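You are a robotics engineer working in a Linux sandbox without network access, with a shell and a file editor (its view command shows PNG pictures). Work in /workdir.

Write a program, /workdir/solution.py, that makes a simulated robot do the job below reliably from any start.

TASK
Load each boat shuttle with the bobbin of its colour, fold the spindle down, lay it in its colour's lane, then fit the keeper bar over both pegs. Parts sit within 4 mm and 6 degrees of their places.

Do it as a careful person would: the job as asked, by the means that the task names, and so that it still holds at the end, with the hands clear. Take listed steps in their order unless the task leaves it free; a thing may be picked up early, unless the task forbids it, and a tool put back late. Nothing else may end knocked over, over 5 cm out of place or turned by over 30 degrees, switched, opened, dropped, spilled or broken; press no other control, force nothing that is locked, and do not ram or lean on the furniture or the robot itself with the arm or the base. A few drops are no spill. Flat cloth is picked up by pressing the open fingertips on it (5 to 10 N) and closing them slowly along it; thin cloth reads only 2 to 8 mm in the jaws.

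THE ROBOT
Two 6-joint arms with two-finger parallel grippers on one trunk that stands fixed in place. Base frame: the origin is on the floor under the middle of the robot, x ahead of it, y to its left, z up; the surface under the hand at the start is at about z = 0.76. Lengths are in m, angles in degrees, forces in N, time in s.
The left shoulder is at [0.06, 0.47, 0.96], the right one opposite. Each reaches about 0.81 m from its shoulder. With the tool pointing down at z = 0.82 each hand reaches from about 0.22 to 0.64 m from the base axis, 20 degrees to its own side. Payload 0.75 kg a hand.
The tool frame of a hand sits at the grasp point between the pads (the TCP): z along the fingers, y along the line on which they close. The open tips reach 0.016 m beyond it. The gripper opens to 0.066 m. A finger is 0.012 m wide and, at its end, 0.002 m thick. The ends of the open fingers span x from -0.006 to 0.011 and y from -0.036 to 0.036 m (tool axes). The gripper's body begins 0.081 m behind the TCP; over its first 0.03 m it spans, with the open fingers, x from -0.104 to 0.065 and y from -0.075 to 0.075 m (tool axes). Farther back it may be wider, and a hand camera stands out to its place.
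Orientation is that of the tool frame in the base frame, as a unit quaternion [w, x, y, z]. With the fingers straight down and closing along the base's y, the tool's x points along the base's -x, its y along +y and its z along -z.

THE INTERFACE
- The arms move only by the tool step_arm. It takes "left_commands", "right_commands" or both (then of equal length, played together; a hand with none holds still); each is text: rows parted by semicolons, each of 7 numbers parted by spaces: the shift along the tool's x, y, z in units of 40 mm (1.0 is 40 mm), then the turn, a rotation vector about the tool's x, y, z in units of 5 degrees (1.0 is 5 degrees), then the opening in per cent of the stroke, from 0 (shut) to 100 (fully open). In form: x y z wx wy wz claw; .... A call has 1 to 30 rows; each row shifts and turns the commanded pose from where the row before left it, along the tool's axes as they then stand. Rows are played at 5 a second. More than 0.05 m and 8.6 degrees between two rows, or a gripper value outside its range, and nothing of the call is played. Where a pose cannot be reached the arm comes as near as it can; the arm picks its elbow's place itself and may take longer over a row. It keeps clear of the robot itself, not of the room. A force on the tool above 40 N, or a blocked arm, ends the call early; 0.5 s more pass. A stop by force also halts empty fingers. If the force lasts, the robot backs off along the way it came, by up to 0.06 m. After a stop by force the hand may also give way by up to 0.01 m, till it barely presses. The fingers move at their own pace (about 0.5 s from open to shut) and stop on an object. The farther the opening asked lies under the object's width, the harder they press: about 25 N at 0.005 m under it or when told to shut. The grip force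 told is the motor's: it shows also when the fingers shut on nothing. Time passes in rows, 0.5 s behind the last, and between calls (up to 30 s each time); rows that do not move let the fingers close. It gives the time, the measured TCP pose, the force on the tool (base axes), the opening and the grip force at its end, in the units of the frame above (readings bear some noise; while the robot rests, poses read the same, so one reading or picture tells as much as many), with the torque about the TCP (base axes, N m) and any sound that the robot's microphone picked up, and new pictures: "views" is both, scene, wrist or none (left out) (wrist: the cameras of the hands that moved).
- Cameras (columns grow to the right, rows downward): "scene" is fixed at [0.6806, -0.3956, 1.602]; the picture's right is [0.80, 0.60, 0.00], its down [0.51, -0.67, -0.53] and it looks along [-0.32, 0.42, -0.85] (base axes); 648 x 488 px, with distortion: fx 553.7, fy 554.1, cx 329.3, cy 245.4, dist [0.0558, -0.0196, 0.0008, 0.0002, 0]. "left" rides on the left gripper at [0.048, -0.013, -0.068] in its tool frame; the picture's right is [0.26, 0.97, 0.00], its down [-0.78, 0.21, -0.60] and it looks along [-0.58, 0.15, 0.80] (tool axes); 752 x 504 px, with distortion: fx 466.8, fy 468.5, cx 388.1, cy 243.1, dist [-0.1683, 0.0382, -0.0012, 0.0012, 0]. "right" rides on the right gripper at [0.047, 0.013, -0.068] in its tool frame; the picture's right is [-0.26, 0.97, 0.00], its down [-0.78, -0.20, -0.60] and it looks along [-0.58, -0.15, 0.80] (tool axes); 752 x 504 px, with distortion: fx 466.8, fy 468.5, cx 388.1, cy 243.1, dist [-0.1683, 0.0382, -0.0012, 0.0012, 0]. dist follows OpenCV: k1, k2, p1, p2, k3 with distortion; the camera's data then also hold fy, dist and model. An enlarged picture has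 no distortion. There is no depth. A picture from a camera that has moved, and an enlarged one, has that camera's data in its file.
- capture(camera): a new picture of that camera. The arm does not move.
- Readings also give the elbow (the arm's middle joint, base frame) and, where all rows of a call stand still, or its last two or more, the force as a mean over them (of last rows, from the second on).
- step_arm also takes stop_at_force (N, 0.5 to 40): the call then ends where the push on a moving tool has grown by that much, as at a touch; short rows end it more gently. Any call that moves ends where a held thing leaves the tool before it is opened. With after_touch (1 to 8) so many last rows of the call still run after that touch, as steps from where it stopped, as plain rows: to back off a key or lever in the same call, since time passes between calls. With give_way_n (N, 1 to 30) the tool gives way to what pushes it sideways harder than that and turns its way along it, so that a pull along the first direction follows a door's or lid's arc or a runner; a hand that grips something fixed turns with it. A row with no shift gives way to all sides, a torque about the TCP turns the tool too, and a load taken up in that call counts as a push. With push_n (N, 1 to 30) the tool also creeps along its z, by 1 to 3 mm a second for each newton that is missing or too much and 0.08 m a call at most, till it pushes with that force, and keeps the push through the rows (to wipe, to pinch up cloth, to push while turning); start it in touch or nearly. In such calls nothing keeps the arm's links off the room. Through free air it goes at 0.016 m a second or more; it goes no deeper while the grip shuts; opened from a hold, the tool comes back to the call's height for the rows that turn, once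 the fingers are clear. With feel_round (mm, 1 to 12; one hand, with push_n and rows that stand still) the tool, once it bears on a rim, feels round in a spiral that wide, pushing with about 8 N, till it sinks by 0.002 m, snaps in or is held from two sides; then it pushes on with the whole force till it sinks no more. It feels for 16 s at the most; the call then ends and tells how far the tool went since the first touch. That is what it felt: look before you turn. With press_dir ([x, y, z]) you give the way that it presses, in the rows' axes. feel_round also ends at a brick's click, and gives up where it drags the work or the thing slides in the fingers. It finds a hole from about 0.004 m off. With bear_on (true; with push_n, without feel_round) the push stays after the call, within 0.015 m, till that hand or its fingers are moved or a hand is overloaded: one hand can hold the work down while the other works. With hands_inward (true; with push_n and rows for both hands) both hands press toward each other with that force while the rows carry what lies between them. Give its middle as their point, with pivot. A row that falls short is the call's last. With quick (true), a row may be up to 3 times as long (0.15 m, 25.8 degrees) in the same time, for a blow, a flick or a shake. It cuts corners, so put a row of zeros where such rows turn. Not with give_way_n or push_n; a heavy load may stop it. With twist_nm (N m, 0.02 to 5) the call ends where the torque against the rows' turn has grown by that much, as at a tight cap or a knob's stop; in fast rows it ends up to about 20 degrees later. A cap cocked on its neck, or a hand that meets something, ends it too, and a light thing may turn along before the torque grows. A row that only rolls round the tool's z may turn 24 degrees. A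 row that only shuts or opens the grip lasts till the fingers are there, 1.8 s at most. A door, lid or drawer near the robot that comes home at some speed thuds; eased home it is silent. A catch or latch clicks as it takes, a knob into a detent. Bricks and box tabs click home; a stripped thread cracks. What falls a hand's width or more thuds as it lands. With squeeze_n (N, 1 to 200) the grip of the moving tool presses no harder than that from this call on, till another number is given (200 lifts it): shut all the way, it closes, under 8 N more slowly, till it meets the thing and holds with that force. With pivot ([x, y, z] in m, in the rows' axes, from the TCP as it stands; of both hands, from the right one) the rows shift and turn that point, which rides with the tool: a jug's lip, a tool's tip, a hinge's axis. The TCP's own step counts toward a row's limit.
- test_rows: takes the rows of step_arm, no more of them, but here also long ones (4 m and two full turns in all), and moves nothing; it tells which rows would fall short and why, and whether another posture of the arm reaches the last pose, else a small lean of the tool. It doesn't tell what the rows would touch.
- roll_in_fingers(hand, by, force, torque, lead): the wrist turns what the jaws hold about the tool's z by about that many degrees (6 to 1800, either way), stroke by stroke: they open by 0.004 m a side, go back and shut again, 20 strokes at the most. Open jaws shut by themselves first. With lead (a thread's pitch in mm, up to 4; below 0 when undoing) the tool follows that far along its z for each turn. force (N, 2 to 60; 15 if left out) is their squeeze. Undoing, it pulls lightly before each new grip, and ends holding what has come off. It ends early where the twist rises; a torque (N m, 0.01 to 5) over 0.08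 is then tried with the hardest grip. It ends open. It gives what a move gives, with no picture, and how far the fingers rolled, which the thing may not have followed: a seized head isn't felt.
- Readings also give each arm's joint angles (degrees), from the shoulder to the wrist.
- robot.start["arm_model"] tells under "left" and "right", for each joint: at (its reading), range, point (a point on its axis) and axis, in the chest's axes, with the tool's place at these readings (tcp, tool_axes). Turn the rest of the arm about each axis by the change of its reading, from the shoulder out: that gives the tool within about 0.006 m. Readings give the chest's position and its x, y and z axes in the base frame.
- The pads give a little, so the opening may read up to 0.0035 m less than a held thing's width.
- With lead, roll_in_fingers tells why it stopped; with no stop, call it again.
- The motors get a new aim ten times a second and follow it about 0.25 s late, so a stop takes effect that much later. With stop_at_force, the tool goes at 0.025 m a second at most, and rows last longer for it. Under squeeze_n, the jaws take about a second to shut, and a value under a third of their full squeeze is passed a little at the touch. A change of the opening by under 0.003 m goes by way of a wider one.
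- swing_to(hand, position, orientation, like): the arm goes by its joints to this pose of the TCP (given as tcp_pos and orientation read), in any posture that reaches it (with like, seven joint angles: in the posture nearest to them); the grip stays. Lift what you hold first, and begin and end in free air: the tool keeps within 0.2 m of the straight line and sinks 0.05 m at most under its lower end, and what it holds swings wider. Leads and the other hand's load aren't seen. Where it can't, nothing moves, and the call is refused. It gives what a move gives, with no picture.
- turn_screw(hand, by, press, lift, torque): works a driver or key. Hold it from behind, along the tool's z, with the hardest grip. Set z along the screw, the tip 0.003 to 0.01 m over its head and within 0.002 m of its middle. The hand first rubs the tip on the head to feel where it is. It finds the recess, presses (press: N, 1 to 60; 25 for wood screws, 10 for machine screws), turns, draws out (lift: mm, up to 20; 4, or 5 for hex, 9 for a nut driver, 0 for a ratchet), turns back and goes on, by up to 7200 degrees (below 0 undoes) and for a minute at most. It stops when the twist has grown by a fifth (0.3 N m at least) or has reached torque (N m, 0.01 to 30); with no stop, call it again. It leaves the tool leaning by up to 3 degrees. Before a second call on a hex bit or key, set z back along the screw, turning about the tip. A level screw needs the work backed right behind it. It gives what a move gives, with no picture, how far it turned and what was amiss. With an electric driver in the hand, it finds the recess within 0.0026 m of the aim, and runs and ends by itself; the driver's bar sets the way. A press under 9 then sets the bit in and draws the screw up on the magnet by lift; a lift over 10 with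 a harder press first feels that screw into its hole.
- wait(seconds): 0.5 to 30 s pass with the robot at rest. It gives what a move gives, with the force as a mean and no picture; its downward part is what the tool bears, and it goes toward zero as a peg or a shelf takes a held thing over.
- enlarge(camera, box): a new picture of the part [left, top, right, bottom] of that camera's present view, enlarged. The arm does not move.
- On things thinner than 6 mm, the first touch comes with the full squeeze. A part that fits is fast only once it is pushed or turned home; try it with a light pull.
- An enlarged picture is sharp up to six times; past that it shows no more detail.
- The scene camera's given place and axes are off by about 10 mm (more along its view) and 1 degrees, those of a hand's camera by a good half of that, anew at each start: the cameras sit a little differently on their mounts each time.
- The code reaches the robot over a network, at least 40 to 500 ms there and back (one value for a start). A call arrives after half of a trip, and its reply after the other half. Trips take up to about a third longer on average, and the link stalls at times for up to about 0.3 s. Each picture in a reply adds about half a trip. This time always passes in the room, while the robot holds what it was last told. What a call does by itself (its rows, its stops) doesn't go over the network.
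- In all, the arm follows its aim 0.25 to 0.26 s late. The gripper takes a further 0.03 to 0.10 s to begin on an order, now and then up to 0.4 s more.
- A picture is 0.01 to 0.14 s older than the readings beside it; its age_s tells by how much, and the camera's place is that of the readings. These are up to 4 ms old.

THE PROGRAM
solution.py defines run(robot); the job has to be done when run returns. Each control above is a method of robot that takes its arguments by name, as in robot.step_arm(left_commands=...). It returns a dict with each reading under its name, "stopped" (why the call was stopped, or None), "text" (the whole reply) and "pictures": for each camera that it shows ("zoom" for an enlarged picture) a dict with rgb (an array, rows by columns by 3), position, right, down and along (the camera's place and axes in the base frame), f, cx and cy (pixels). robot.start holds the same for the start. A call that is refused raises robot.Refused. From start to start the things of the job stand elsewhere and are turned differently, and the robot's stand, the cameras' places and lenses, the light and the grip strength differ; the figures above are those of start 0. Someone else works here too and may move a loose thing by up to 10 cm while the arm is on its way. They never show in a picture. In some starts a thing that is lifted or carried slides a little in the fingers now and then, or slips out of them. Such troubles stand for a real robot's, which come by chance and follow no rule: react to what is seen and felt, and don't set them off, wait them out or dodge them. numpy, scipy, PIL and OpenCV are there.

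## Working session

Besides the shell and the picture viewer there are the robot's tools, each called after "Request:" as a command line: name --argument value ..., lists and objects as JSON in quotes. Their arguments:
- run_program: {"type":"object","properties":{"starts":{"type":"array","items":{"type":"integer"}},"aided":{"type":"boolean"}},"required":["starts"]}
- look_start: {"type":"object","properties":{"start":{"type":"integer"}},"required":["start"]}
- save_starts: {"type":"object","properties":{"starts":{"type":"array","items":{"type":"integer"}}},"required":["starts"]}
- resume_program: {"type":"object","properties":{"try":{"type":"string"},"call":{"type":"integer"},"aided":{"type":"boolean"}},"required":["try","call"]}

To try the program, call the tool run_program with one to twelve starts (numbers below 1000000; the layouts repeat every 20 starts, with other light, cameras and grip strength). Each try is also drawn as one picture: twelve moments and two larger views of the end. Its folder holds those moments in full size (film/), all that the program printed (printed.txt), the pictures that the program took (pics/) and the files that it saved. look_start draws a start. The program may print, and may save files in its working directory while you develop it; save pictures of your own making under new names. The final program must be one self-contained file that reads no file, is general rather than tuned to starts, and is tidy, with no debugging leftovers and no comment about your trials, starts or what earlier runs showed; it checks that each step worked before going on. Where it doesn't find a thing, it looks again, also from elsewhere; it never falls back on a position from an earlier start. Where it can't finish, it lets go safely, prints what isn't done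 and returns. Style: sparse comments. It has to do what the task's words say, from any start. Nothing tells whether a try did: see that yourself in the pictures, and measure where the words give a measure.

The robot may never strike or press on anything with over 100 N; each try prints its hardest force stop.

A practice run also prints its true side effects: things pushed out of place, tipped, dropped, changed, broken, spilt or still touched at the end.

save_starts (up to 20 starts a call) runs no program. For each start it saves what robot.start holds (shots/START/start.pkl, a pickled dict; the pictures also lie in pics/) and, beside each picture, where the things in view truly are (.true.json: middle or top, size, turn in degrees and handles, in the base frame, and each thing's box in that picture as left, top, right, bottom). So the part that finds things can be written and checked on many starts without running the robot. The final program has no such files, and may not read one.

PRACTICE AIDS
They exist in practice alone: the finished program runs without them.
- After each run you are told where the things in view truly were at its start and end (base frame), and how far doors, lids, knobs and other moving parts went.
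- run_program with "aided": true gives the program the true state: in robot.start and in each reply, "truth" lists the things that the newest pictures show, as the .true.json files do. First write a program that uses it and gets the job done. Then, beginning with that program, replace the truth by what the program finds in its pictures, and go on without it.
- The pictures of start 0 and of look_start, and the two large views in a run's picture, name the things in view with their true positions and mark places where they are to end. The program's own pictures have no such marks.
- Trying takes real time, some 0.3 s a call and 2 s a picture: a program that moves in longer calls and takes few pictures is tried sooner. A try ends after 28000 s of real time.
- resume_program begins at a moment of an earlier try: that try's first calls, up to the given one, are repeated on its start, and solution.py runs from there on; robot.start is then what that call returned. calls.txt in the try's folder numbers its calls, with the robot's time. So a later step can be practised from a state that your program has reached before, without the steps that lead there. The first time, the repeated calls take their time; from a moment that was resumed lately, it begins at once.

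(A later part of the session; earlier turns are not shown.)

Request:
run_program --starts '[117,118,119,120,121,122,123,124,125,126]' --aided true

```text
start 117: the program ran to its end; ended at 579 s after 329 calls; force stops 0; side effects: none; picture: runs/027_start117/film.png
truly, at the start (base frame, m): shuttle rack middle [0.439, 0.078, 0.789], turned -93.0 degrees; purple boat shuttle middle [0.472, 0.294, 0.773], turned 176.0 degrees; purple weft bobbin middle [0.53, -0.118, 0.814], turned -96.0 degrees; yellow boat shuttle middle [0.569, 0.407, 0.773], turned 14.0 degrees; yellow weft bobbin middle [0.411, -0.105, 0.814], turned -96.0 degrees; teal boat shuttle middle [0.454, 0.228, 0.773], turned -180.0 degrees; teal weft bobbin middle [0.47, -0.112, 0.814], turned -96.0 degrees; keeper bar middle [0.439, -0.197, 0.767], turned 8.0 degrees; peg board middle [0.47, -0.112, 0.778], turned -96.0 degrees; teal shuttle spindle middle [0.506, 0.228, 0.805], turned to 90.0 degrees (shut 0.0, open 90.0); purple shuttle spindle middle [0.524, 0.291, 0.805], turned to 90.0 degrees (shut 0.0, open 90.0)
truly, at the end (base frame, m): shuttle rack middle [0.439, 0.078, 0.789], turned -93.0 degrees; purple boat shuttle middle [0.44, 0.133, 0.783], turned 177.0 degrees; purple weft bobbin middle [0.438, 0.133, 0.785], turned 87.0 degrees; yellow boat shuttle middle [0.44, 0.079, 0.783], turned -2.0 degrees; yellow weft bobbin middle [0.442, 0.078, 0.785], turned -92.0 degrees; teal boat shuttle middle [0.435, 0.022, 0.783], turned 177.0 degrees; teal weft bobbin middle [0.432, 0.022, 0.785], turned -93.0 degrees; keeper bar middle [0.438, 0.079, 0.806], turned 87.0 degrees
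truly, parts that move: teal shuttle spindle turns from 0 (shut) to 90 (open) degrees: 90 at the start, -0 to 90 on the way, -0 at the end; purple shuttle spindle turns from 0 (shut) to 90 (open) degrees: 90 at the start, -0 to 90 on the way, -0 at the end; yellow shuttle spindle turns from 0 (shut) to 90 (open) degrees: 90 at the start, -0 to 90 on the way, -0 at the end; yarn scale tare button slides from 0 (shut) to 2 (open) mm: -0 at the start, -0 to -0 on the way, -0 at the end
Setback: the bar slipped out of the fingers
All three shuttles are loaded and laid, and the bar is fitted.

start 118: the program ran to its end; ended at 1633 s after 754 calls; force stops 4, the hardest at 52 N; side effects: none; picture: runs/027_start118/film.png
truly, at the start (base frame, m): shuttle rack middle [0.399, 0.17, 0.789], turned -97.0 degrees; purple boat shuttle middle [0.413, 0.405, 0.773], turned -177.0 degrees; purple weft bobbin middle [0.471, -0.019, 0.814], turned -98.0 degrees; yellow boat shuttle middle [0.457, 0.473, 0.773], turned -3.0 degrees; yellow weft bobbin middle [0.352, -0.002, 0.814], turned -98.0 degrees; teal boat shuttle middle [0.382, 0.335, 0.773], turned 178.0 degrees; teal weft bobbin middle [0.412, -0.01, 0.814], turned -98.0 degrees; keeper bar middle [0.412, -0.115, 0.767], turned -25.0 degrees; teal shuttle spindle middle [0.434, 0.333, 0.805], turned to 90.0 degrees (shut 0.0, open 90.0); purple shuttle spindle middle [0.465, 0.408, 0.805], turned to 90.0 degrees (shut 0.0, open 90.0); peg board middle [0.412, -0.01, 0.778], turned -98.0 degrees; yellow shuttle spindle middle [0.405, 0.476, 0.805], turned to 90.0 degrees (shut 0.0, open 90.0); yarn scale tare button middle [0.594, 0.255, 0.781], slid to -0.0 (shut 0.0, open 0.002); yarn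 scale middle [0.68, 0.31, 0.771], turned -90.0 degrees
truly, at the end (base frame, m): shuttle rack middle [0.397, 0.172, 0.789], turned -97.0 degrees; purple boat shuttle middle [0.403, 0.227, 0.783], turned 173.0 degrees; purple weft bobbin middle [0.401, 0.227, 0.785], turned -97.0 degrees; yellow boat shuttle middle [0.4, 0.41, 0.778], turned -149.0 degrees; yellow weft bobbin middle [0.397, 0.403, 0.777], turned -57.0 degrees; teal boat shuttle middle [0.406, 0.414, 0.809], turned 31.0 degrees; teal weft bobbin middle [0.411, 0.417, 0.811], turned -59.0 degrees; keeper bar middle [0.412, -0.115, 0.767], turned -25.0 degrees; teal shuttle spindle middle [0.386, 0.402, 0.812], turned to -0.0 degrees (shut 0.0, open 90.0); taut yarn hank middle [0.626, -0.5, 0.813], turned -90.0 degrees; peg board middle [0.411, -0.009, 0.778], turned -98.0 degrees; yarn end middle [0.762, -0.368, 0.769]; purple shuttle spindle middle [0.425, 0.224, 0.786], turned to -0.0 degrees (shut 0.0, open 90.0); warping board middle [0.85, -0.501, 0.833], turned -90.0 degrees; yarn cone middle [0.915, -0.381, 0.847], turned -90.0 degrees
truly, parts that move: teal shuttle spindle turns from 0 (shut) to 90 (open) degrees: 90 at the start, -0 to 90 on the way, -0 at the end; purple shuttle spindle turns from 0 (shut) to 90 (open) degrees: 90 at the start, -0 to 90 on the way, -0 at the end; yellow shuttle spindle turns from 0 (shut) to 90 (open) degrees: 90 at the start, -0 to 90 on the way, 1.4 at the end; yarn scale tare button slides from 0 (shut) to 2 (open) mm: -0 at the start, -0 to -0 on the way, -0 at the end
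Setback: the yellow shuttle slipped out of the fingers
Setback: the yellow shuttle lies overturned
Setback: the fingers missed the yellow shuttle
Setback: the left hand finds no grasp on the yellow shuttle
Setback: the left arm stopped: stopped in row 6 (left hand): the force on the tool passed its limit at 41 N (the readings are from after the stop); the commanded pose is now the measured one
Setback: the left arm stopped: stopped in row 4 (left hand): the force on the tool passed its limit at 46 N (the readings are from after the stop); the commanded pose is now the measured one
Setback: the left arm stopped: stopped in row 3 (left hand): the force on the tool passed its limit at 42 N (the readings are from after the stop); the commanded pose is now the measured one
Setback: the left arm stopped: stopped in row 7 (left hand): the force on the tool passed its limit at 52 N (the readings are from after the stop); the commanded pose is now the measured one
Setback: cannot find the teal shuttle or the yellow bobbin or the teal bobbin
Setback: cannot find the teal bobbin
Setback: cannot find the teal bobbin
Setback: cannot find the teal bobbin
Setback: cannot find the teal bobbin
Setback: cannot find the teal bobbin
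Setback: cannot find the yellow bobbin or the teal bobbin
Not done: turn the yellow shuttle upright; load the teal shuttle; fit the keeper bar

start 119: the program ran to its end; ended at 564 s after 312 calls; force stops 0; side effects: none; picture: runs/027_start119/film.png
truly, at the start (base frame, m): shuttle rack middle [0.396, 0.064, 0.789], turned -95.0 degrees; purple boat shuttle middle [0.457, 0.287, 0.774], turned 0.0 degrees; purple weft bobbin middle [0.434, -0.126, 0.814], turned -103.0 degrees; yellow boat shuttle middle [0.522, 0.374, 0.773], turned -177.0 degrees; yellow weft bobbin middle [0.317, -0.098, 0.814], turned -103.0 degrees; teal boat shuttle middle [0.408, 0.23, 0.773], turned 180.0 degrees; teal weft bobbin middle [0.376, -0.112, 0.814], turned -103.0 degrees; keeper bar middle [0.409, -0.289, 0.767], turned -38.0 degrees; teal shuttle spindle middle [0.46, 0.23, 0.805], turned to 90.0 degrees (shut 0.0, open 90.0); purple shuttle spindle middle [0.405, 0.287, 0.806], turned to 90.0 degrees (shut 0.0, open 90.0); peg board middle [0.376, -0.112, 0.778], turned -103.0 degrees; yarn scale tare button middle [0.594, 0.155, 0.781], slid to -0.0 (shut 0.0, open 0.002); yellow shuttle spindle middle [0.574, 0.377, 0.805], turned to 90.0 degrees (shut 0.0, open 90.0); yarn scale middle [0.68, 0.21, 0.771], turned -90.0 degrees
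truly, at the end (base frame, m): shuttle rack middle [0.396, 0.063, 0.789], turned -94.0 degrees; purple boat shuttle middle [0.401, 0.12, 0.783], turned -5.0 degrees; purple weft bobbin middle [0.404, 0.12, 0.785], turned 85.0 degrees; yellow boat shuttle middle [0.395, 0.064, 0.783], turned 176.0 degrees; yellow weft bobbin middle [0.393, 0.064, 0.785], turned -94.0 degrees; teal boat shuttle middle [0.391, 0.008, 0.783], turned 175.0 degrees; teal weft bobbin middle [0.388, 0.008, 0.785], turned 89.0 degrees; keeper bar middle [0.397, 0.063, 0.806], turned -95.0 degrees; taut yarn hank middle [0.626, -0.6, 0.813], turned -90.0 degrees
truly, parts that move: teal shuttle spindle turns from 0 (shut) to 90 (open) degrees: 90 at the start, -0 to 90 on the way, -0 at the end; purple shuttle spindle turns from 0 (shut) to 90 (open) degrees: 90 at the start, -0 to 90 on the way, -0 at the end; yarn scale tare button slides from 0 (shut) to 2 (open) mm: -0 at the start, -0 to -0 on the way, -0 at the end; yellow shuttle spindle turns from 0 (shut) to 90 (open) degrees: 90 at the start, -0 to 90 on the way, -0 at the end
Setback: the teal shuttle slipped out of the fingers
All three shuttles are loaded and laid, and the bar is fitted.

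start 120: the program ran to its end; ended at 810 s after 387 calls; force stops 0; side effects: none; picture: runs/027_start120/film.png
truly, at the start (base frame, m): shuttle rack middle [0.405, 0.104, 0.789], turned -89.0 degrees; purple boat shuttle middle [0.414, 0.349, 0.773], turned -175.0 degrees; purple weft bobbin middle [0.468, -0.06, 0.814], turned -90.0 degrees; yellow boat shuttle middle [0.419, 0.411, 0.773], turned 179.0 degrees; yellow weft bobbin middle [0.348, -0.06, 0.814], turned -90.0 degrees; teal boat shuttle middle [0.423, 0.251, 0.773], turned 179.0 degrees; teal weft bobbin middle [0.408, -0.06, 0.814], turned -90.0 degrees; keeper bar middle [0.41, -0.236, 0.767], turned -87.0 degrees; peg board middle [0.408, -0.06, 0.778], turned -90.0 degrees; teal shuttle spindle middle [0.475, 0.25, 0.805], turned to 90.0 degrees (shut 0.0, open 90.0); purple shuttle spindle middle [0.466, 0.353, 0.805], turned to 90.0 degrees (shut 0.0, open 90.0); yarn scale tare button middle [0.594, 0.205, 0.781], slid to -0.0 (shut 0.0, open 0.002); yellow shuttle spindle middle [0.471, 0.41, 0.805], turned to 90.0 degrees (shut 0.0, open 90.0)
truly, at the end (base frame, m): shuttle rack middle [0.405, 0.103, 0.789], turned -89.0 degrees; purple boat shuttle middle [0.406, 0.16, 0.783], turned 1.0 degrees; purple weft bobbin middle [0.408, 0.16, 0.785], turned 91.0 degrees; yellow boat shuttle middle [0.407, 0.103, 0.783], turned 1.0 degrees; yellow weft bobbin middle [0.409, 0.103, 0.785], turned 91.0 degrees; teal boat shuttle middle [0.407, 0.047, 0.783], turned -179.0 degrees; teal weft bobbin middle [0.405, 0.046, 0.785], turned -89.0 degrees; keeper bar middle [0.405, 0.104, 0.806], turned -89.0 degrees; purple shuttle spindle middle [0.383, 0.16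, 0.786], turned to -0.0 degrees (shut 0.0, open 90.0); taut yarn hank middle [0.626, -0.55, 0.813], turned -90.0 degrees
truly, parts that move: teal shuttle spindle turns from 0 (shut) to 90 (open) degrees: 90 at the start, -0 to 90 on the way, -0 at the end; purple shuttle spindle turns from 0 (shut) to 90 (open) degrees: 90 at the start, -0 to 90 on the way, -0 at the end; yarn scale tare button slides from 0 (shut) to 2 (open) mm: -0 at the start, -0 to -0 on the way, -0 at the end; yellow shuttle spindle turns from 0 (shut) to 90 (open) degrees: 90 at the start, -0 to 90 on the way, -0 at the end
Setback: the purple shuttle slipped out of the fingers
Setback: the purple shuttle lies overturned
All three shuttles are loaded and laid, and the bar is fitted.

start 121: the program ran to its end; ended at 593 s after 323 calls; force stops 0; side effects: none; picture: runs/027_start121/film.png
truly, at the start (base frame, m): shuttle rack middle [0.434, 0.131, 0.791], turned 175.0 degrees; purple boat shuttle middle [0.375, 0.341, 0.773], turned -176.0 degrees; purple weft bobbin middle [0.476, -0.106, 0.814], turned -98.0 degrees; yellow boat shuttle middle [0.385, 0.409, 0.773], turned -176.0 degrees; yellow weft bobbin middle [0.357, -0.091, 0.814], turned -98.0 degrees; teal boat shuttle middle [0.408, 0.28, 0.773], turned 180.0 degrees; teal weft bobbin middle [0.416, -0.099, 0.814], turned -98.0 degrees; keeper bar middle [0.389, -0.205, 0.767], turned 20.0 degrees; teal shuttle spindle middle [0.46, 0.28, 0.805], turned to 90.0 degrees (shut 0.0, open 90.0); peg board middle [0.416, -0.099, 0.778], turned -98.0 degrees; purple shuttle spindle middle [0.426, 0.345, 0.805], turned to 90.0 degrees (shut 0.0, open 90.0); yellow shuttle spindle middle [0.437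, 0.412, 0.805], turned to 90.0 degrees (shut 0.0, open 90.0); yarn scale tare button middle [0.594, 0.205, 0.781], slid to -0.0 (shut 0.0, open 0.002)
truly, at the end (base frame, m): shuttle rack middle [0.431, 0.132, 0.791], turned 175.0 degrees; purple boat shuttle middle [0.487, 0.126, 0.785], turned 85.0 degrees; purple weft bobbin middle [0.487, 0.128, 0.787], turned -5.0 degrees; yellow boat shuttle middle [0.432, 0.133, 0.784], turned 85.0 degrees; yellow weft bobbin middle [0.433, 0.135, 0.786], turned 175.0 degrees; teal boat shuttle middle [0.375, 0.137, 0.784], turned 85.0 degrees; teal weft bobbin middle [0.375, 0.139, 0.786], turned -5.0 degrees; keeper bar middle [0.425, 0.124, 0.804], turned 155.0 degrees; taut yarn hank middle [0.626, -0.55, 0.813], turned -90.0 degrees; teal shuttle spindle middle [0.373, 0.115, 0.787], turned to -0.0 degrees (shut 0.0, open 90.0)
truly, parts that move: teal shuttle spindle turns from 0 (shut) to 90 (open) degrees: 90 at the start, -0 to 90 on the way, -0 at the end; purple shuttle spindle turns from 0 (shut) to 90 (open) degrees: 90 at the start, -0 to 90 on the way, -0 at the end; yellow shuttle spindle turns from 0 (shut) to 90 (open) degrees: 90 at the start, -0 to 90 on the way, -0 at the end; yarn scale tare button slides from 0 (shut) to 2 (open) mm: -0 at the start, -0 to -0 on the way, -0 at the end
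Setback: the purple bobbin does not slide on
Setback: the bar slipped out of the fingers
Setback: the right hand finds no grasp on the bar
Setback: the right hand finds no grasp on the bar
Setback: the right hand finds no grasp on the bar
Setback: the right hand finds no grasp on the bar
Setback: the right hand finds no grasp on the bar
Not done: fit the keeper bar

start 122: the program ran to its end; ended at 617 s after 325 calls; force stops 0; side effects: none; picture: runs/027_start122/film.png
truly, at the start (base frame, m): shuttle rack middle [0.448, 0.117, 0.789], turned -87.0 degrees; purple boat shuttle middle [0.453, 0.339, 0.773], turned 179.0 degrees; purple weft bobbin middle [0.494, -0.078, 0.814], turned -101.0 degrees; yellow boat shuttle middle [0.482, 0.427, 0.773], turned -179.0 degrees; yellow weft bobbin middle [0.376, -0.055, 0.814], turned -101.0 degrees; teal boat shuttle middle [0.429, 0.277, 0.773], turned -180.0 degrees; teal weft bobbin middle [0.435, -0.066, 0.814], turned -101.0 degrees; keeper bar middle [0.46, -0.235, 0.767], turned -50.0 degrees; teal shuttle spindle middle [0.481, 0.277, 0.805], turned to 90.0 degrees (shut 0.0, open 90.0); peg board middle [0.435, -0.066, 0.778], turned -101.0 degrees; purple shuttle spindle middle [0.505, 0.339, 0.805], turned to 90.0 degrees (shut 0.0, open 90.0); yarn scale tare button middle [0.644, 0.205, 0.781], slid to -0.0 (shut 0.0, open 0.002); yellow shuttle spindle middle [0.534, 0.428, 0.805], turned to 90.0 degrees (shut 0.0, open 90.0)
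truly, at the end (base frame, m): shuttle rack middle [0.449, 0.117, 0.789], turned -87.0 degrees; purple boat shuttle middle [0.447, 0.172, 0.783], turned -177.0 degrees; purple weft bobbin middle [0.445, 0.172, 0.785], turned -87.0 degrees; yellow boat shuttle middle [0.447, 0.117, 0.783], turned -177.0 degrees; yellow weft bobbin middle [0.445, 0.117, 0.785], turned -87.0 degrees; teal boat shuttle middle [0.451, 0.06, 0.783], turned -176.0 degrees; teal weft bobbin middle [0.449, 0.06, 0.785], turned -86.0 degrees; keeper bar middle [0.449, 0.117, 0.806], turned -87.0 degrees; purple shuttle spindle middle [0.47, 0.173, 0.786], turned to -0.0 degrees (shut 0.0, open 90.0)
truly, parts that move: teal shuttle spindle turns from 0 (shut) to 90 (open) degrees: 90 at the start, -0 to 90 on the way, -0 at the end; purple shuttle spindle turns from 0 (shut) to 90 (open) degrees: 90 at the start, -0 to 90 on the way, -0 at the end; yarn scale tare button slides from 0 (shut) to 2 (open) mm: -0 at the start, -0 to -0 on the way, -0 at the end; yellow shuttle spindle turns from 0 (shut) to 90 (open) degrees: 90 at the start, -0 to 90 on the way, -0 at the end
Setback: the purple shuttle slipped out of the fingers
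All three shuttles are loaded and laid, and the bar is fitted.

start 123: the program ran to its end; ended at 607 s after 334 calls; force stops 0; side effects: none; picture: runs/027_start123/film.png
truly, at the start (base frame, m): shuttle rack middle [0.402, 0.108, 0.789], turned 92.0 degrees; purple boat shuttle middle [0.382, 0.342, 0.773], turned 180.0 degrees; purple weft bobbin middle [0.444, -0.071, 0.814], turned -85.0 degrees; yellow boat shuttle middle [0.382, 0.43, 0.773], turned -178.0 degrees; yellow weft bobbin middle [0.325, -0.081, 0.814], turned -85.0 degrees; teal boat shuttle middle [0.396, 0.268, 0.773], turned 173.0 degrees; teal weft bobbin middle [0.385, -0.076, 0.814], turned -85.0 degrees; keeper bar middle [0.441, -0.238, 0.767], turned 129.0 degrees; peg board middle [0.385, -0.076, 0.778], turned -85.0 degrees; teal shuttle spindle middle [0.448, 0.261, 0.805], turned to 90.0 degrees (shut 0.0, open 90.0); purple shuttle spindle middle [0.434, 0.342, 0.805], turned to 90.0 degrees (shut 0.0, open 90.0); yarn scale tare button middle [0.594, 0.205, 0.781], slid to -0.0 (shut 0.0, open 0.002); yellow shuttle spindle middle [0.434, 0.432, 0.805], turned to 90.0 degrees (shut 0.0, open 90.0)
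truly, at the end (base frame, m): shuttle rack middle [0.402, 0.107, 0.789], turned 92.0 degrees; purple boat shuttle middle [0.403, 0.051, 0.783], turned -179.0 degrees; purple weft bobbin middle [0.401, 0.051, 0.785], turned -89.0 degrees; yellow boat shuttle middle [0.403, 0.107, 0.783], turned -178.0 degrees; yellow weft bobbin middle [0.4, 0.107, 0.785], turned 92.0 degrees; teal boat shuttle middle [0.4, 0.162, 0.783], turned -178.0 degrees; teal weft bobbin middle [0.398, 0.162, 0.785], turned -88.0 degrees; keeper bar middle [0.402, 0.107, 0.806], turned 92.0 degrees; taut yarn hank middle [0.626, -0.55, 0.813], turned -90.0 degrees; teal shuttle spindle middle [0.423, 0.163, 0.786], turned to -0.0 degrees (shut 0.0, open 90.0)
truly, parts that move: teal shuttle spindle turns from 0 (shut) to 90 (open) degrees: 90 at the start, -0 to 90 on the way, -0 at the end; purple shuttle spindle turns from 0 (shut) to 90 (open) degrees: 90 at the start, -0 to 90 on the way, -0 at the end; yarn scale tare button slides from 0 (shut) to 2 (open) mm: -0 at the start, -0 to -0 on the way, -0 at the end; yellow shuttle spindle turns from 0 (shut) to 90 (open) degrees: 90 at the start, -0 to 90 on the way, -0 at the end
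Setback: the bar slipped out of the fingers
All three shuttles are loaded and laid, and the bar is fitted.

start 124: the program ran to its end; ended at 665 s after 361 calls; force stops 0; side effects: none; picture: runs/027_start124/film.png
truly, at the start (base frame, m): shuttle rack middle [0.384, 0.099, 0.789], turned -88.0 degrees; purple boat shuttle middle [0.414, 0.345, 0.773], turned -178.0 degrees; purple weft bobbin middle [0.432, -0.073, 0.814], turned -92.0 degrees; yellow boat shuttle middle [0.404, 0.428, 0.773], turned 176.0 degrees; yellow weft bobbin middle [0.312, -0.07, 0.814], turned -92.0 degrees; teal boat shuttle middle [0.398, 0.277, 0.773], turned 178.0 degrees; teal weft bobbin middle [0.372, -0.072, 0.814], turned -92.0 degrees; keeper bar middle [0.409, -0.21, 0.767], turned -157.0 degrees; teal shuttle spindle middle [0.45, 0.275, 0.805], turned to 90.0 degrees (shut 0.0, open 90.0); purple shuttle spindle middle [0.466, 0.347, 0.805], turned to 90.0 degrees (shut 0.0, open 90.0); peg board middle [0.372, -0.072, 0.778], turned -92.0 degrees; yarn scale tare button middle [0.594, 0.205, 0.781], slid to -0.0 (shut 0.0, open 0.002); yellow shuttle spindle middle [0.456, 0.424, 0.805], turned to 90.0 degrees (shut 0.0, open 90.0); yarn scale middle [0.68, 0.26, 0.771], turned -90.0 degrees
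truly, at the end (base frame, m): shuttle rack middle [0.384, 0.099, 0.789], turned -88.0 degrees; purple boat shuttle middle [0.382, 0.156, 0.783], turned -178.0 degrees; purple weft bobbin middle [0.38, 0.157, 0.785], turned -88.0 degrees; yellow boat shuttle middle [0.383, 0.1, 0.783], turned -178.0 degrees; yellow weft bobbin middle [0.381, 0.099, 0.785], turned -88.0 degrees; teal boat shuttle middle [0.385, 0.043, 0.783], turned -178.0 degrees; teal weft bobbin middle [0.383, 0.043, 0.785], turned -88.0 degrees; keeper bar middle [0.384, 0.1, 0.806], turned -88.0 degrees; purple shuttle spindle middle [0.405, 0.157, 0.786], turned to -0.0 degrees (shut 0.0, open 90.0); taut yarn hank middle [0.626, -0.55, 0.813], turned -90.0 degrees
truly, parts that move: teal shuttle spindle turns from 0 (shut) to 90 (open) degrees: 90 at the start, -0 to 90 on the way, -0 at the end; purple shuttle spindle turns from 0 (shut) to 90 (open) degrees: 90 at the start, -0 to 90 on the way, -0 at the end; yarn scale tare button slides from 0 (shut) to 2 (open) mm: -0 at the start, -0 to -0 on the way, -0 at the end; yellow shuttle spindle turns from 0 (shut) to 90 (open) degrees: 90 at the start, -0 to 90 on the way, -0 at the end
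Setback: the purple bobbin does not slide on
Setback: the teal shuttle slipped out of the fingers
All three shuttles are loaded and laid, and the bar is fitted.

start 125: the program ran to its end; ended at 666 s after 337 calls; force stops 0; side effects: none; picture: runs/027_start125/film.png
truly, at the start (base frame, m): shuttle rack middle [0.358, 0.115, 0.789], turned -90.0 degrees; purple boat shuttle middle [0.343, 0.351, 0.773], turned 177.0 degrees; purple weft bobbin middle [0.422, -0.047, 0.814], turned -74.0 degrees; yellow boat shuttle middle [0.386, 0.427, 0.773], turned 3.0 degrees; yellow weft bobbin middle [0.306, -0.079, 0.814], turned -74.0 degrees; teal boat shuttle middle [0.35, 0.273, 0.773], turned -173.0 degrees; teal weft bobbin middle [0.364, -0.063, 0.814], turned -74.0 degrees; keeper bar middle [0.352, -0.212, 0.767], turned 143.0 degrees; teal shuttle spindle middle [0.402, 0.28, 0.805], turned to 90.0 degrees (shut 0.0, open 90.0); peg board middle [0.364, -0.063, 0.778], turned -74.0 degrees; purple shuttle spindle middle [0.395, 0.348, 0.805], turned to 90.0 degrees (shut 0.0, open 90.0); yarn scale tare button middle [0.544, 0.205, 0.781], slid to -0.0 (shut 0.0, open 0.002); yellow shuttle spindle middle [0.335, 0.424, 0.805], turned to 90.0 degrees (shut 0.0, open 90.0); yarn scale middle [0.63, 0.26, 0.771], turned -90.0 degrees
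truly, at the end (base frame, m): shuttle rack middle [0.358, 0.113, 0.789], turned -90.0 degrees; purple boat shuttle middle [0.358, 0.169, 0.783], turned -180.0 degrees; purple weft bobbin middle [0.356, 0.169, 0.785], turned 90.0 degrees; yellow boat shuttle middle [0.359, 0.113, 0.783], turned 0.0 degrees; yellow weft bobbin middle [0.361, 0.113, 0.785], turned 90.0 degrees; teal boat shuttle middle [0.357, 0.058, 0.783], turned -180.0 degrees; teal weft bobbin middle [0.355, 0.058, 0.785], turned -90.0 degrees; keeper bar middle [0.358, 0.113, 0.806], turned -90.0 degrees; taut yarn hank middle [0.576, -0.55, 0.813], turned -90.0 degrees; purple shuttle spindle middle [0.381, 0.169, 0.786], turned to -0.0 degrees (shut 0.0, open 90.0); yellow shuttle spindle middle [0.336, 0.113, 0.786], turned to -0.0 degrees (shut 0.0, open 90.0)
truly, parts that move: teal shuttle spindle turns from 0 (shut) to 90 (open) degrees: 90 at the start, -0 to 90 on the way, -0 at the end; purple shuttle spindle turns from 0 (shut) to 90 (open) degrees: 90 at the start, -0 to 90 on the way, -0 at the end; yarn scale tare button slides from 0 (shut) to 2 (open) mm: -0 at the start, -0 to -0 on the way, -0 at the end; yellow shuttle spindle turns from 0 (shut) to 90 (open) degrees: 90 at the start, -0 to 90 on the way, -0 at the end
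All three shuttles are loaded and laid, and the bar is fitted.

start 126: the program ran to its end; ended at 656 s after 315 calls; force stops 0; side effects: none; picture: runs/027_start126/film.png
truly, at the start (base frame, m): shuttle rack middle [0.362, 0.083, 0.789], turned 178.0 degrees; purple boat shuttle middle [0.324, 0.301, 0.773], turned 175.0 degrees; purple weft bobbin middle [0.432, -0.092, 0.814], turned -87.0 degrees; yellow boat shuttle middle [0.354, 0.38, 0.773], turned 177.0 degrees; yellow weft bobbin middle [0.312, -0.098, 0.814], turned -87.0 degrees; teal boat shuttle middle [0.358, 0.23, 0.773], turned 180.0 degrees; teal weft bobbin middle [0.372, -0.095, 0.814], turned -87.0 degrees; keeper bar middle [0.376, -0.277, 0.767], turned -38.0 degrees; teal shuttle spindle middle [0.41, 0.23, 0.805], turned to 90.0 degrees (shut 0.0, open 90.0); purple shuttle spindle middle [0.376, 0.296, 0.805], turned to 90.0 degrees (shut 0.0, open 90.0); peg board middle [0.372, -0.095, 0.778], turned -87.0 degrees; yarn scale tare button middle [0.544, 0.155, 0.781], slid to -0.0 (shut 0.0, open 0.002); yellow shuttle spindle middle [0.405, 0.378, 0.805], turned to 90.0 degrees (shut 0.0, open 90.0); yarn scale middle [0.63, 0.21, 0.771], turned -90.0 degrees
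truly, at the end (base frame, m): shuttle rack middle [0.36, 0.084, 0.789], turned 178.0 degrees; purple boat shuttle middle [0.417, 0.081, 0.783], turned 88.0 degrees; purple weft bobbin middle [0.417, 0.082, 0.785], turned 169.0 degrees; yellow boat shuttle middle [0.361, 0.085, 0.783], turned 87.0 degrees; yellow weft bobbin middle [0.361, 0.086, 0.785], turned -3.0 degrees; teal boat shuttle middle [0.305, 0.086, 0.783], turned 88.0 degrees; teal weft bobbin middle [0.305, 0.088, 0.785], turned -2.0 degrees; keeper bar middle [0.36, 0.085, 0.806], turned 178.0 degrees; taut yarn hank middle [0.576, -0.6, 0.813], turned -90.0 degrees
truly, parts that move: teal shuttle spindle turns from 0 (shut) to 90 (open) degrees: 90 at the start, -0 to 90 on the way, -0 at the end; purple shuttle spindle turns from 0 (shut) to 90 (open) degrees: 90 at the start, -0 to 90 on the way, -0 at the end; yarn scale tare button slides from 0 (shut) to 2 (open) mm: -0 at the start, -0 to -0 on the way, -0 at the end; yellow shuttle spindle turns from 0 (shut) to 90 (open) degrees: 90 at the start, -0 to 90 on the way, -0 at the end
Setback: the teal shuttle slipped out of the fingers
All three shuttles are loaded and laid, and the bar is fitted.
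```

```bash
cd /workdir; for r in 026_start116 027_start121 027_start124; do echo == $r; grep -B14 -m1 'does not slide on' runs/$r/log.txt | cut -c1-150; done
```

```text
== 026_start116
132   219   pic scene pubo[88/88 x0!90 1.6mm 0.0d]
132   219 pick left purple bobbin purple shuttle
134   225   pic scene pubo[88/88 x0 0.5mm 0.0d]
135   227   pic left pubo[44/44 x2 1.3mm 0.2d]
137   229   pic left pubo[46/46 x5 0.6mm 1.6d]
137   229   settle 0 [-0.44  0.11 -1.43]
138   231   grip (0,) -> 19.4 33.3 tilt 49 q [ 59.  58.  51. -46.  33.  57.]
140   233   pic left pubo[32/38 x0 0.2mm 0.2d]
143   246   pic scene push[124/124 x1 0.1mm 0.1d] pubo[80/80 x6 1.4mm 0.4d]
144   248   pic left pubo[33/38 x0!35 1.7mm 0.5d] hid:push
146   249   pic scene push[124/124 x0 0.1mm 0.1d] pubo[79/79 x10 1.0mm 0.7d]
147   251   pic left pubo[33/37 x5 0.6mm 0.4d] hid:push
151   255   settle 4 [ 0.24  0.69 -0.1 ]
152   256 depth 7 [[ 1.28 -1.22  7.45]] [-8.1, 1.5, 6.6]
152   256 SETBACK load the purple bobbin does not slide on
== 027_start121
134   220   pic scene pubo[89/89 x0!212 2.6mm 0.1d]
134   220 pick left purple bobbin purple shuttle
136   228   pic scene pubo[89/89 x0 0.7mm 0.0d]
137   230   pic left pubo[44/46 x1 1.2mm 0.3d]
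139   232   pic left pubo[45/47 x6 0.7mm 0.2d]
139   232   settle 0 [ 0.49  0.18 -0.5 ]
140   235   grip (0,) -> 19.7 24.5 tilt 40 q [54. 59. 45. -1. 36.  0.]
142   237   pic left pubo[31/39 x2 2.1mm 1.1d]
145   248   pic scene push[123/123 x0 0.1mm 0.1d] pubo[39/44 x4 0.9mm 0.5d]
146   250   pic left pubo[26/38 x6 1.9mm 2.6d] hid:push
148   252   pic scene push[123/123 x0 0.1mm 0.1d] pubo[39/44 x4 0.6mm 0.2d]
149   254   pic left pubo[28/40 x18 2.9mm 5.5d] hid:push
150   255   settle 1 [ 0.75 -0.24 -0.64]
151   257 depth 7 [[ 3.51 -1.89  5.86]] [-8.0, 4.2, 7.1]
151   257 SETBACK load the purple bobbin does not slide on
== 027_start124
132   232   pic scene pubo[85/86 x3 1.2mm 0.3d]
132   232 pick left purple bobbin purple shuttle
134   243   pic scene pubo[85/86 x1 0.6mm 0.1d]
135   244   pic left pubo[58/58 x12 1.5mm 0.3d]
137   247   pic left pubo[62/63 x3 0.8mm 0.4d]
138   249   settle 1 [-0.53 -0.98  0.45]
139   250   grip (0,) -> 19.7 33.2 tilt 30 q [55. 51. 57.  1. 42.  2.]
141   253   pic left pubo[39/53 x1 0.7mm 0.7d]
143   260   pic scene push[124/124 x1 0.2mm 0.1d] pubo[69/69 x8 1.7mm 0.9d]
144   262   pic left pubo[42/53 x2 0.1mm 0.3d] hid:push
146   264   pic scene push[124/124 x0 0.1mm 0.1d] pubo[69/69 x1 1.6mm 0.0d]
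147   266   pic left pubo[44/53 x1 0.2mm 0.1d] hid:push
149   269   settle 2 [-0.4   0.32  0.21]
150   270 depth 7 [[ 4.13 -1.49  7.58]] [-6.9, 1.9, 7.1]
150   270 SETBACK load the purple bobbin does not slide on
```

```bash
cd /workdir && grep -h 'depth 7 ' runs/01[89]_*/log.txt runs/02[0-7]_*/log.txt | python3 -c "
import sys,re,numpy as np
v=np.array([[float(x) for x in re.findall(r'-?\d+\.?\d*',l.split('depth 7')[1])][:6] for l in sys.stdin]);print(len(v));print(np.histogram(v[:,2],[-5,-1,0,1,2,3,4,5.5,10])[0]); print(np.percentile(np.hypot(v[:,0],v[:,1]),[50,75,90,97]), v[:,:2].mean(0), v[:,:2].std(0))
print(v[v[:,2]>3.5])"; for r in 026_start116 027_start121 027_start124; do echo == $r; grep -A32 -m1 'does not slide on' runs/$r/log.txt | grep -E 'pic|depth|seat|gauged|settle' | cut -c1-120 | head -14; done
```

```text
193
[17 50 89 28  5  0  0  4]
[0.8832327  1.37927517 1.98534604 2.68770363] [ 0.32554404 -0.3392228 ] [0.9697726  0.72227327]
[[ 4.25 -2.09  6.48 -6.5   3.6   6.1 ]
 [ 1.28 -1.22  7.45 -8.1   1.5   6.6 ]
 [ 3.51 -1.89  5.86 -8.    4.2   7.1 ]
 [ 4.13 -1.49  7.58 -6.9   1.9   7.1 ]]
== 026_start116
155   265   pic scene ra[365/397 x9 1.3mm 0.1d] yesh[124/125 x7 1.2mm 0.1d] tesh[123/126 x7 1.3mm 0.1d] push[121/123 x6 
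156   265   pic scene push[124/124 x1 0.1mm 0.1d]
157   265   pic scene push[124/124 x0 0.1mm 0.1d] pusp[48/48 x1!205 0.1mm 4.9d]
159   274   pic left push[71/71 x4 0.6mm 0.4d] pusp[44/48 x0 0.1mm 0.1d]
159   274 gauged 4.738567031722025
160   274   pic scene push[122/122 x0 0.1mm 0.1d]
162   278   pic scene push[122/122 x0 0.1mm 0.1d] pubo[78/78 x7 0.8mm 0.6d]
163   279   pic left pubo[27/37 x2 0.2mm 0.9d] hid:push
165   281   pic scene push[122/122 x0 0.1mm 0.1d] pubo[78/78 x4 0.7mm 0.5d]
166   282   pic left pubo[27/37 x4 0.4mm 1.5d] hid:push
166   282   settle 0 [-0.41  0.3  -0.21]
167   284 depth 7 [[-0.46  0.54 -1.12]] [-7.8, 0.7, 0.6]
168   286 depth 25 [[-0.05  0.1  -1.09]] [0.9, -0.4, 2.8]
169   287 depth 55 [[ 0.27  0.11 -0.97]] [1.0, -1.0, 3.3]
== 027_start121
154   266   pic scene ra[378/397 x10 0.7mm 0.1d] yesh[122/122 x8 1.0mm 0.1d] tesh[126/126 x7 1.0mm 0.1d] push[123/123 x3
155   266   pic scene push[124/124 x0!36 0.9mm 0.4d]
156   266   pic scene push[123/123 x0 0.0mm 0.1d] pusp[46/48 x0 0.1mm 0.1d]
158   277   pic left push[79/79 x0 0.5mm 0.2d] pusp[43/48 x1 0.1mm 0.2d]
158   277 gauged 0.009120324942681602
159   277   pic scene push[123/123 x0 0.0mm 0.1d]
162   292   pic scene push[123/123 x0 0.1mm 0.1d] pubo[39/43 x3 0.5mm 0.4d]
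163   294   pic left pubo[26/40 x24 1.9mm 1.9d] hid:push
165   295   pic scene push[123/123 x0 0.1mm 0.0d] pubo[39/44 x5 0.6mm 0.3d]
166   298   pic left pubo[24/39 x5 1.2mm 1.7d] hid:push
167   299   settle 1 [-0.44  0.72 -0.83]
168   300 depth 7 [[-0.74  0.91 -0.33]] [-6.3, 3.4, 1.1]
169   302 depth 25 [[0.88 0.14 0.15]] [0.5, -0.3, 3.1]
170   303 depth 55 [[ 1.22 -0.77  1.46]] [1.0, -0.8, 1.5]
== 027_start124
153   278   pic scene ra[377/397 x11 1.1mm 0.1d] yesh[120/124 x7 1.0mm 0.1d] tesh[120/126 x7 1.0mm 0.2d] push[113/124 x7
154   278   pic scene push[124/124 x1 0.2mm 0.1d]
155   278   pic scene push[124/124 x1 0.2mm 0.1d] pusp[44/48 x1 0.1mm 0.3d]
157   290   pic left push[62/62 x3 1.7mm 0.3d] pusp[42/48 x0 0.0mm 0.1d]
157   290 gauged 0.26403524422892155
158   290   pic scene push[124/124 x0 0.1mm 0.1d]
160   295   pic scene push[124/124 x1 0.2mm 0.1d] pubo[76/77 x2 1.5mm 0.1d]
161   297   pic left pubo[40/53 x1 0.2mm 0.2d] hid:push
163   299   pic scene push[124/124 x0 0.1mm 0.1d] pubo[69/69 x1 1.5mm 0.1d]
164   301   pic left pubo[43/53 x1 0.1mm 0.2d] hid:push
166   304   settle 2 [ 0.34  0.52 -0.76]
167   305 depth 7 [[-0.46  0.3   0.13]] [-6.7, 0.5, -0.5]
168   306 depth 25 [[-1.12 -0.51 -0.36]] [2.0, -0.6, 2.7]
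169   308 depth 55 [[-1.26  0.56  0.17]] [1.9, -1.7, 3.5]
```

```bash
cd /workdir && cat mk.sh && wc -l dev/p*.py && ls runs | tail -20
```

```text
#!/bin/sh
# mk.sh [final]
cd /workdir
if [ "$1" = final ]; then cat dev/p[0-9]_*.py | grep -v '^ *note(' > solution.py; else cat dev/p[0-9]_*.py dev/dbg.py $1 > solution.py; fi
python3 -m py_compile solution.py && wc -l solution.py
  184 dev/p1_base.py
  380 dev/p2_parts.py
  199 dev/p3_view.py
  269 dev/p4_arm.py
  208 dev/p5_world.py
   52 dev/p6_plan.py
  350 dev/p7_job.py
  231 dev/p8_steps.py
   15 dev/plot.py
 1888 total
023_start109
023_start110
023_start111
023_start112
023_start98
024_start98
025_start113
025_start114
026_start115
026_start116
027_start117
027_start118
027_start119
027_start120
027_start121
027_start122
027_start123
027_start124
027_start125
027_start126
```

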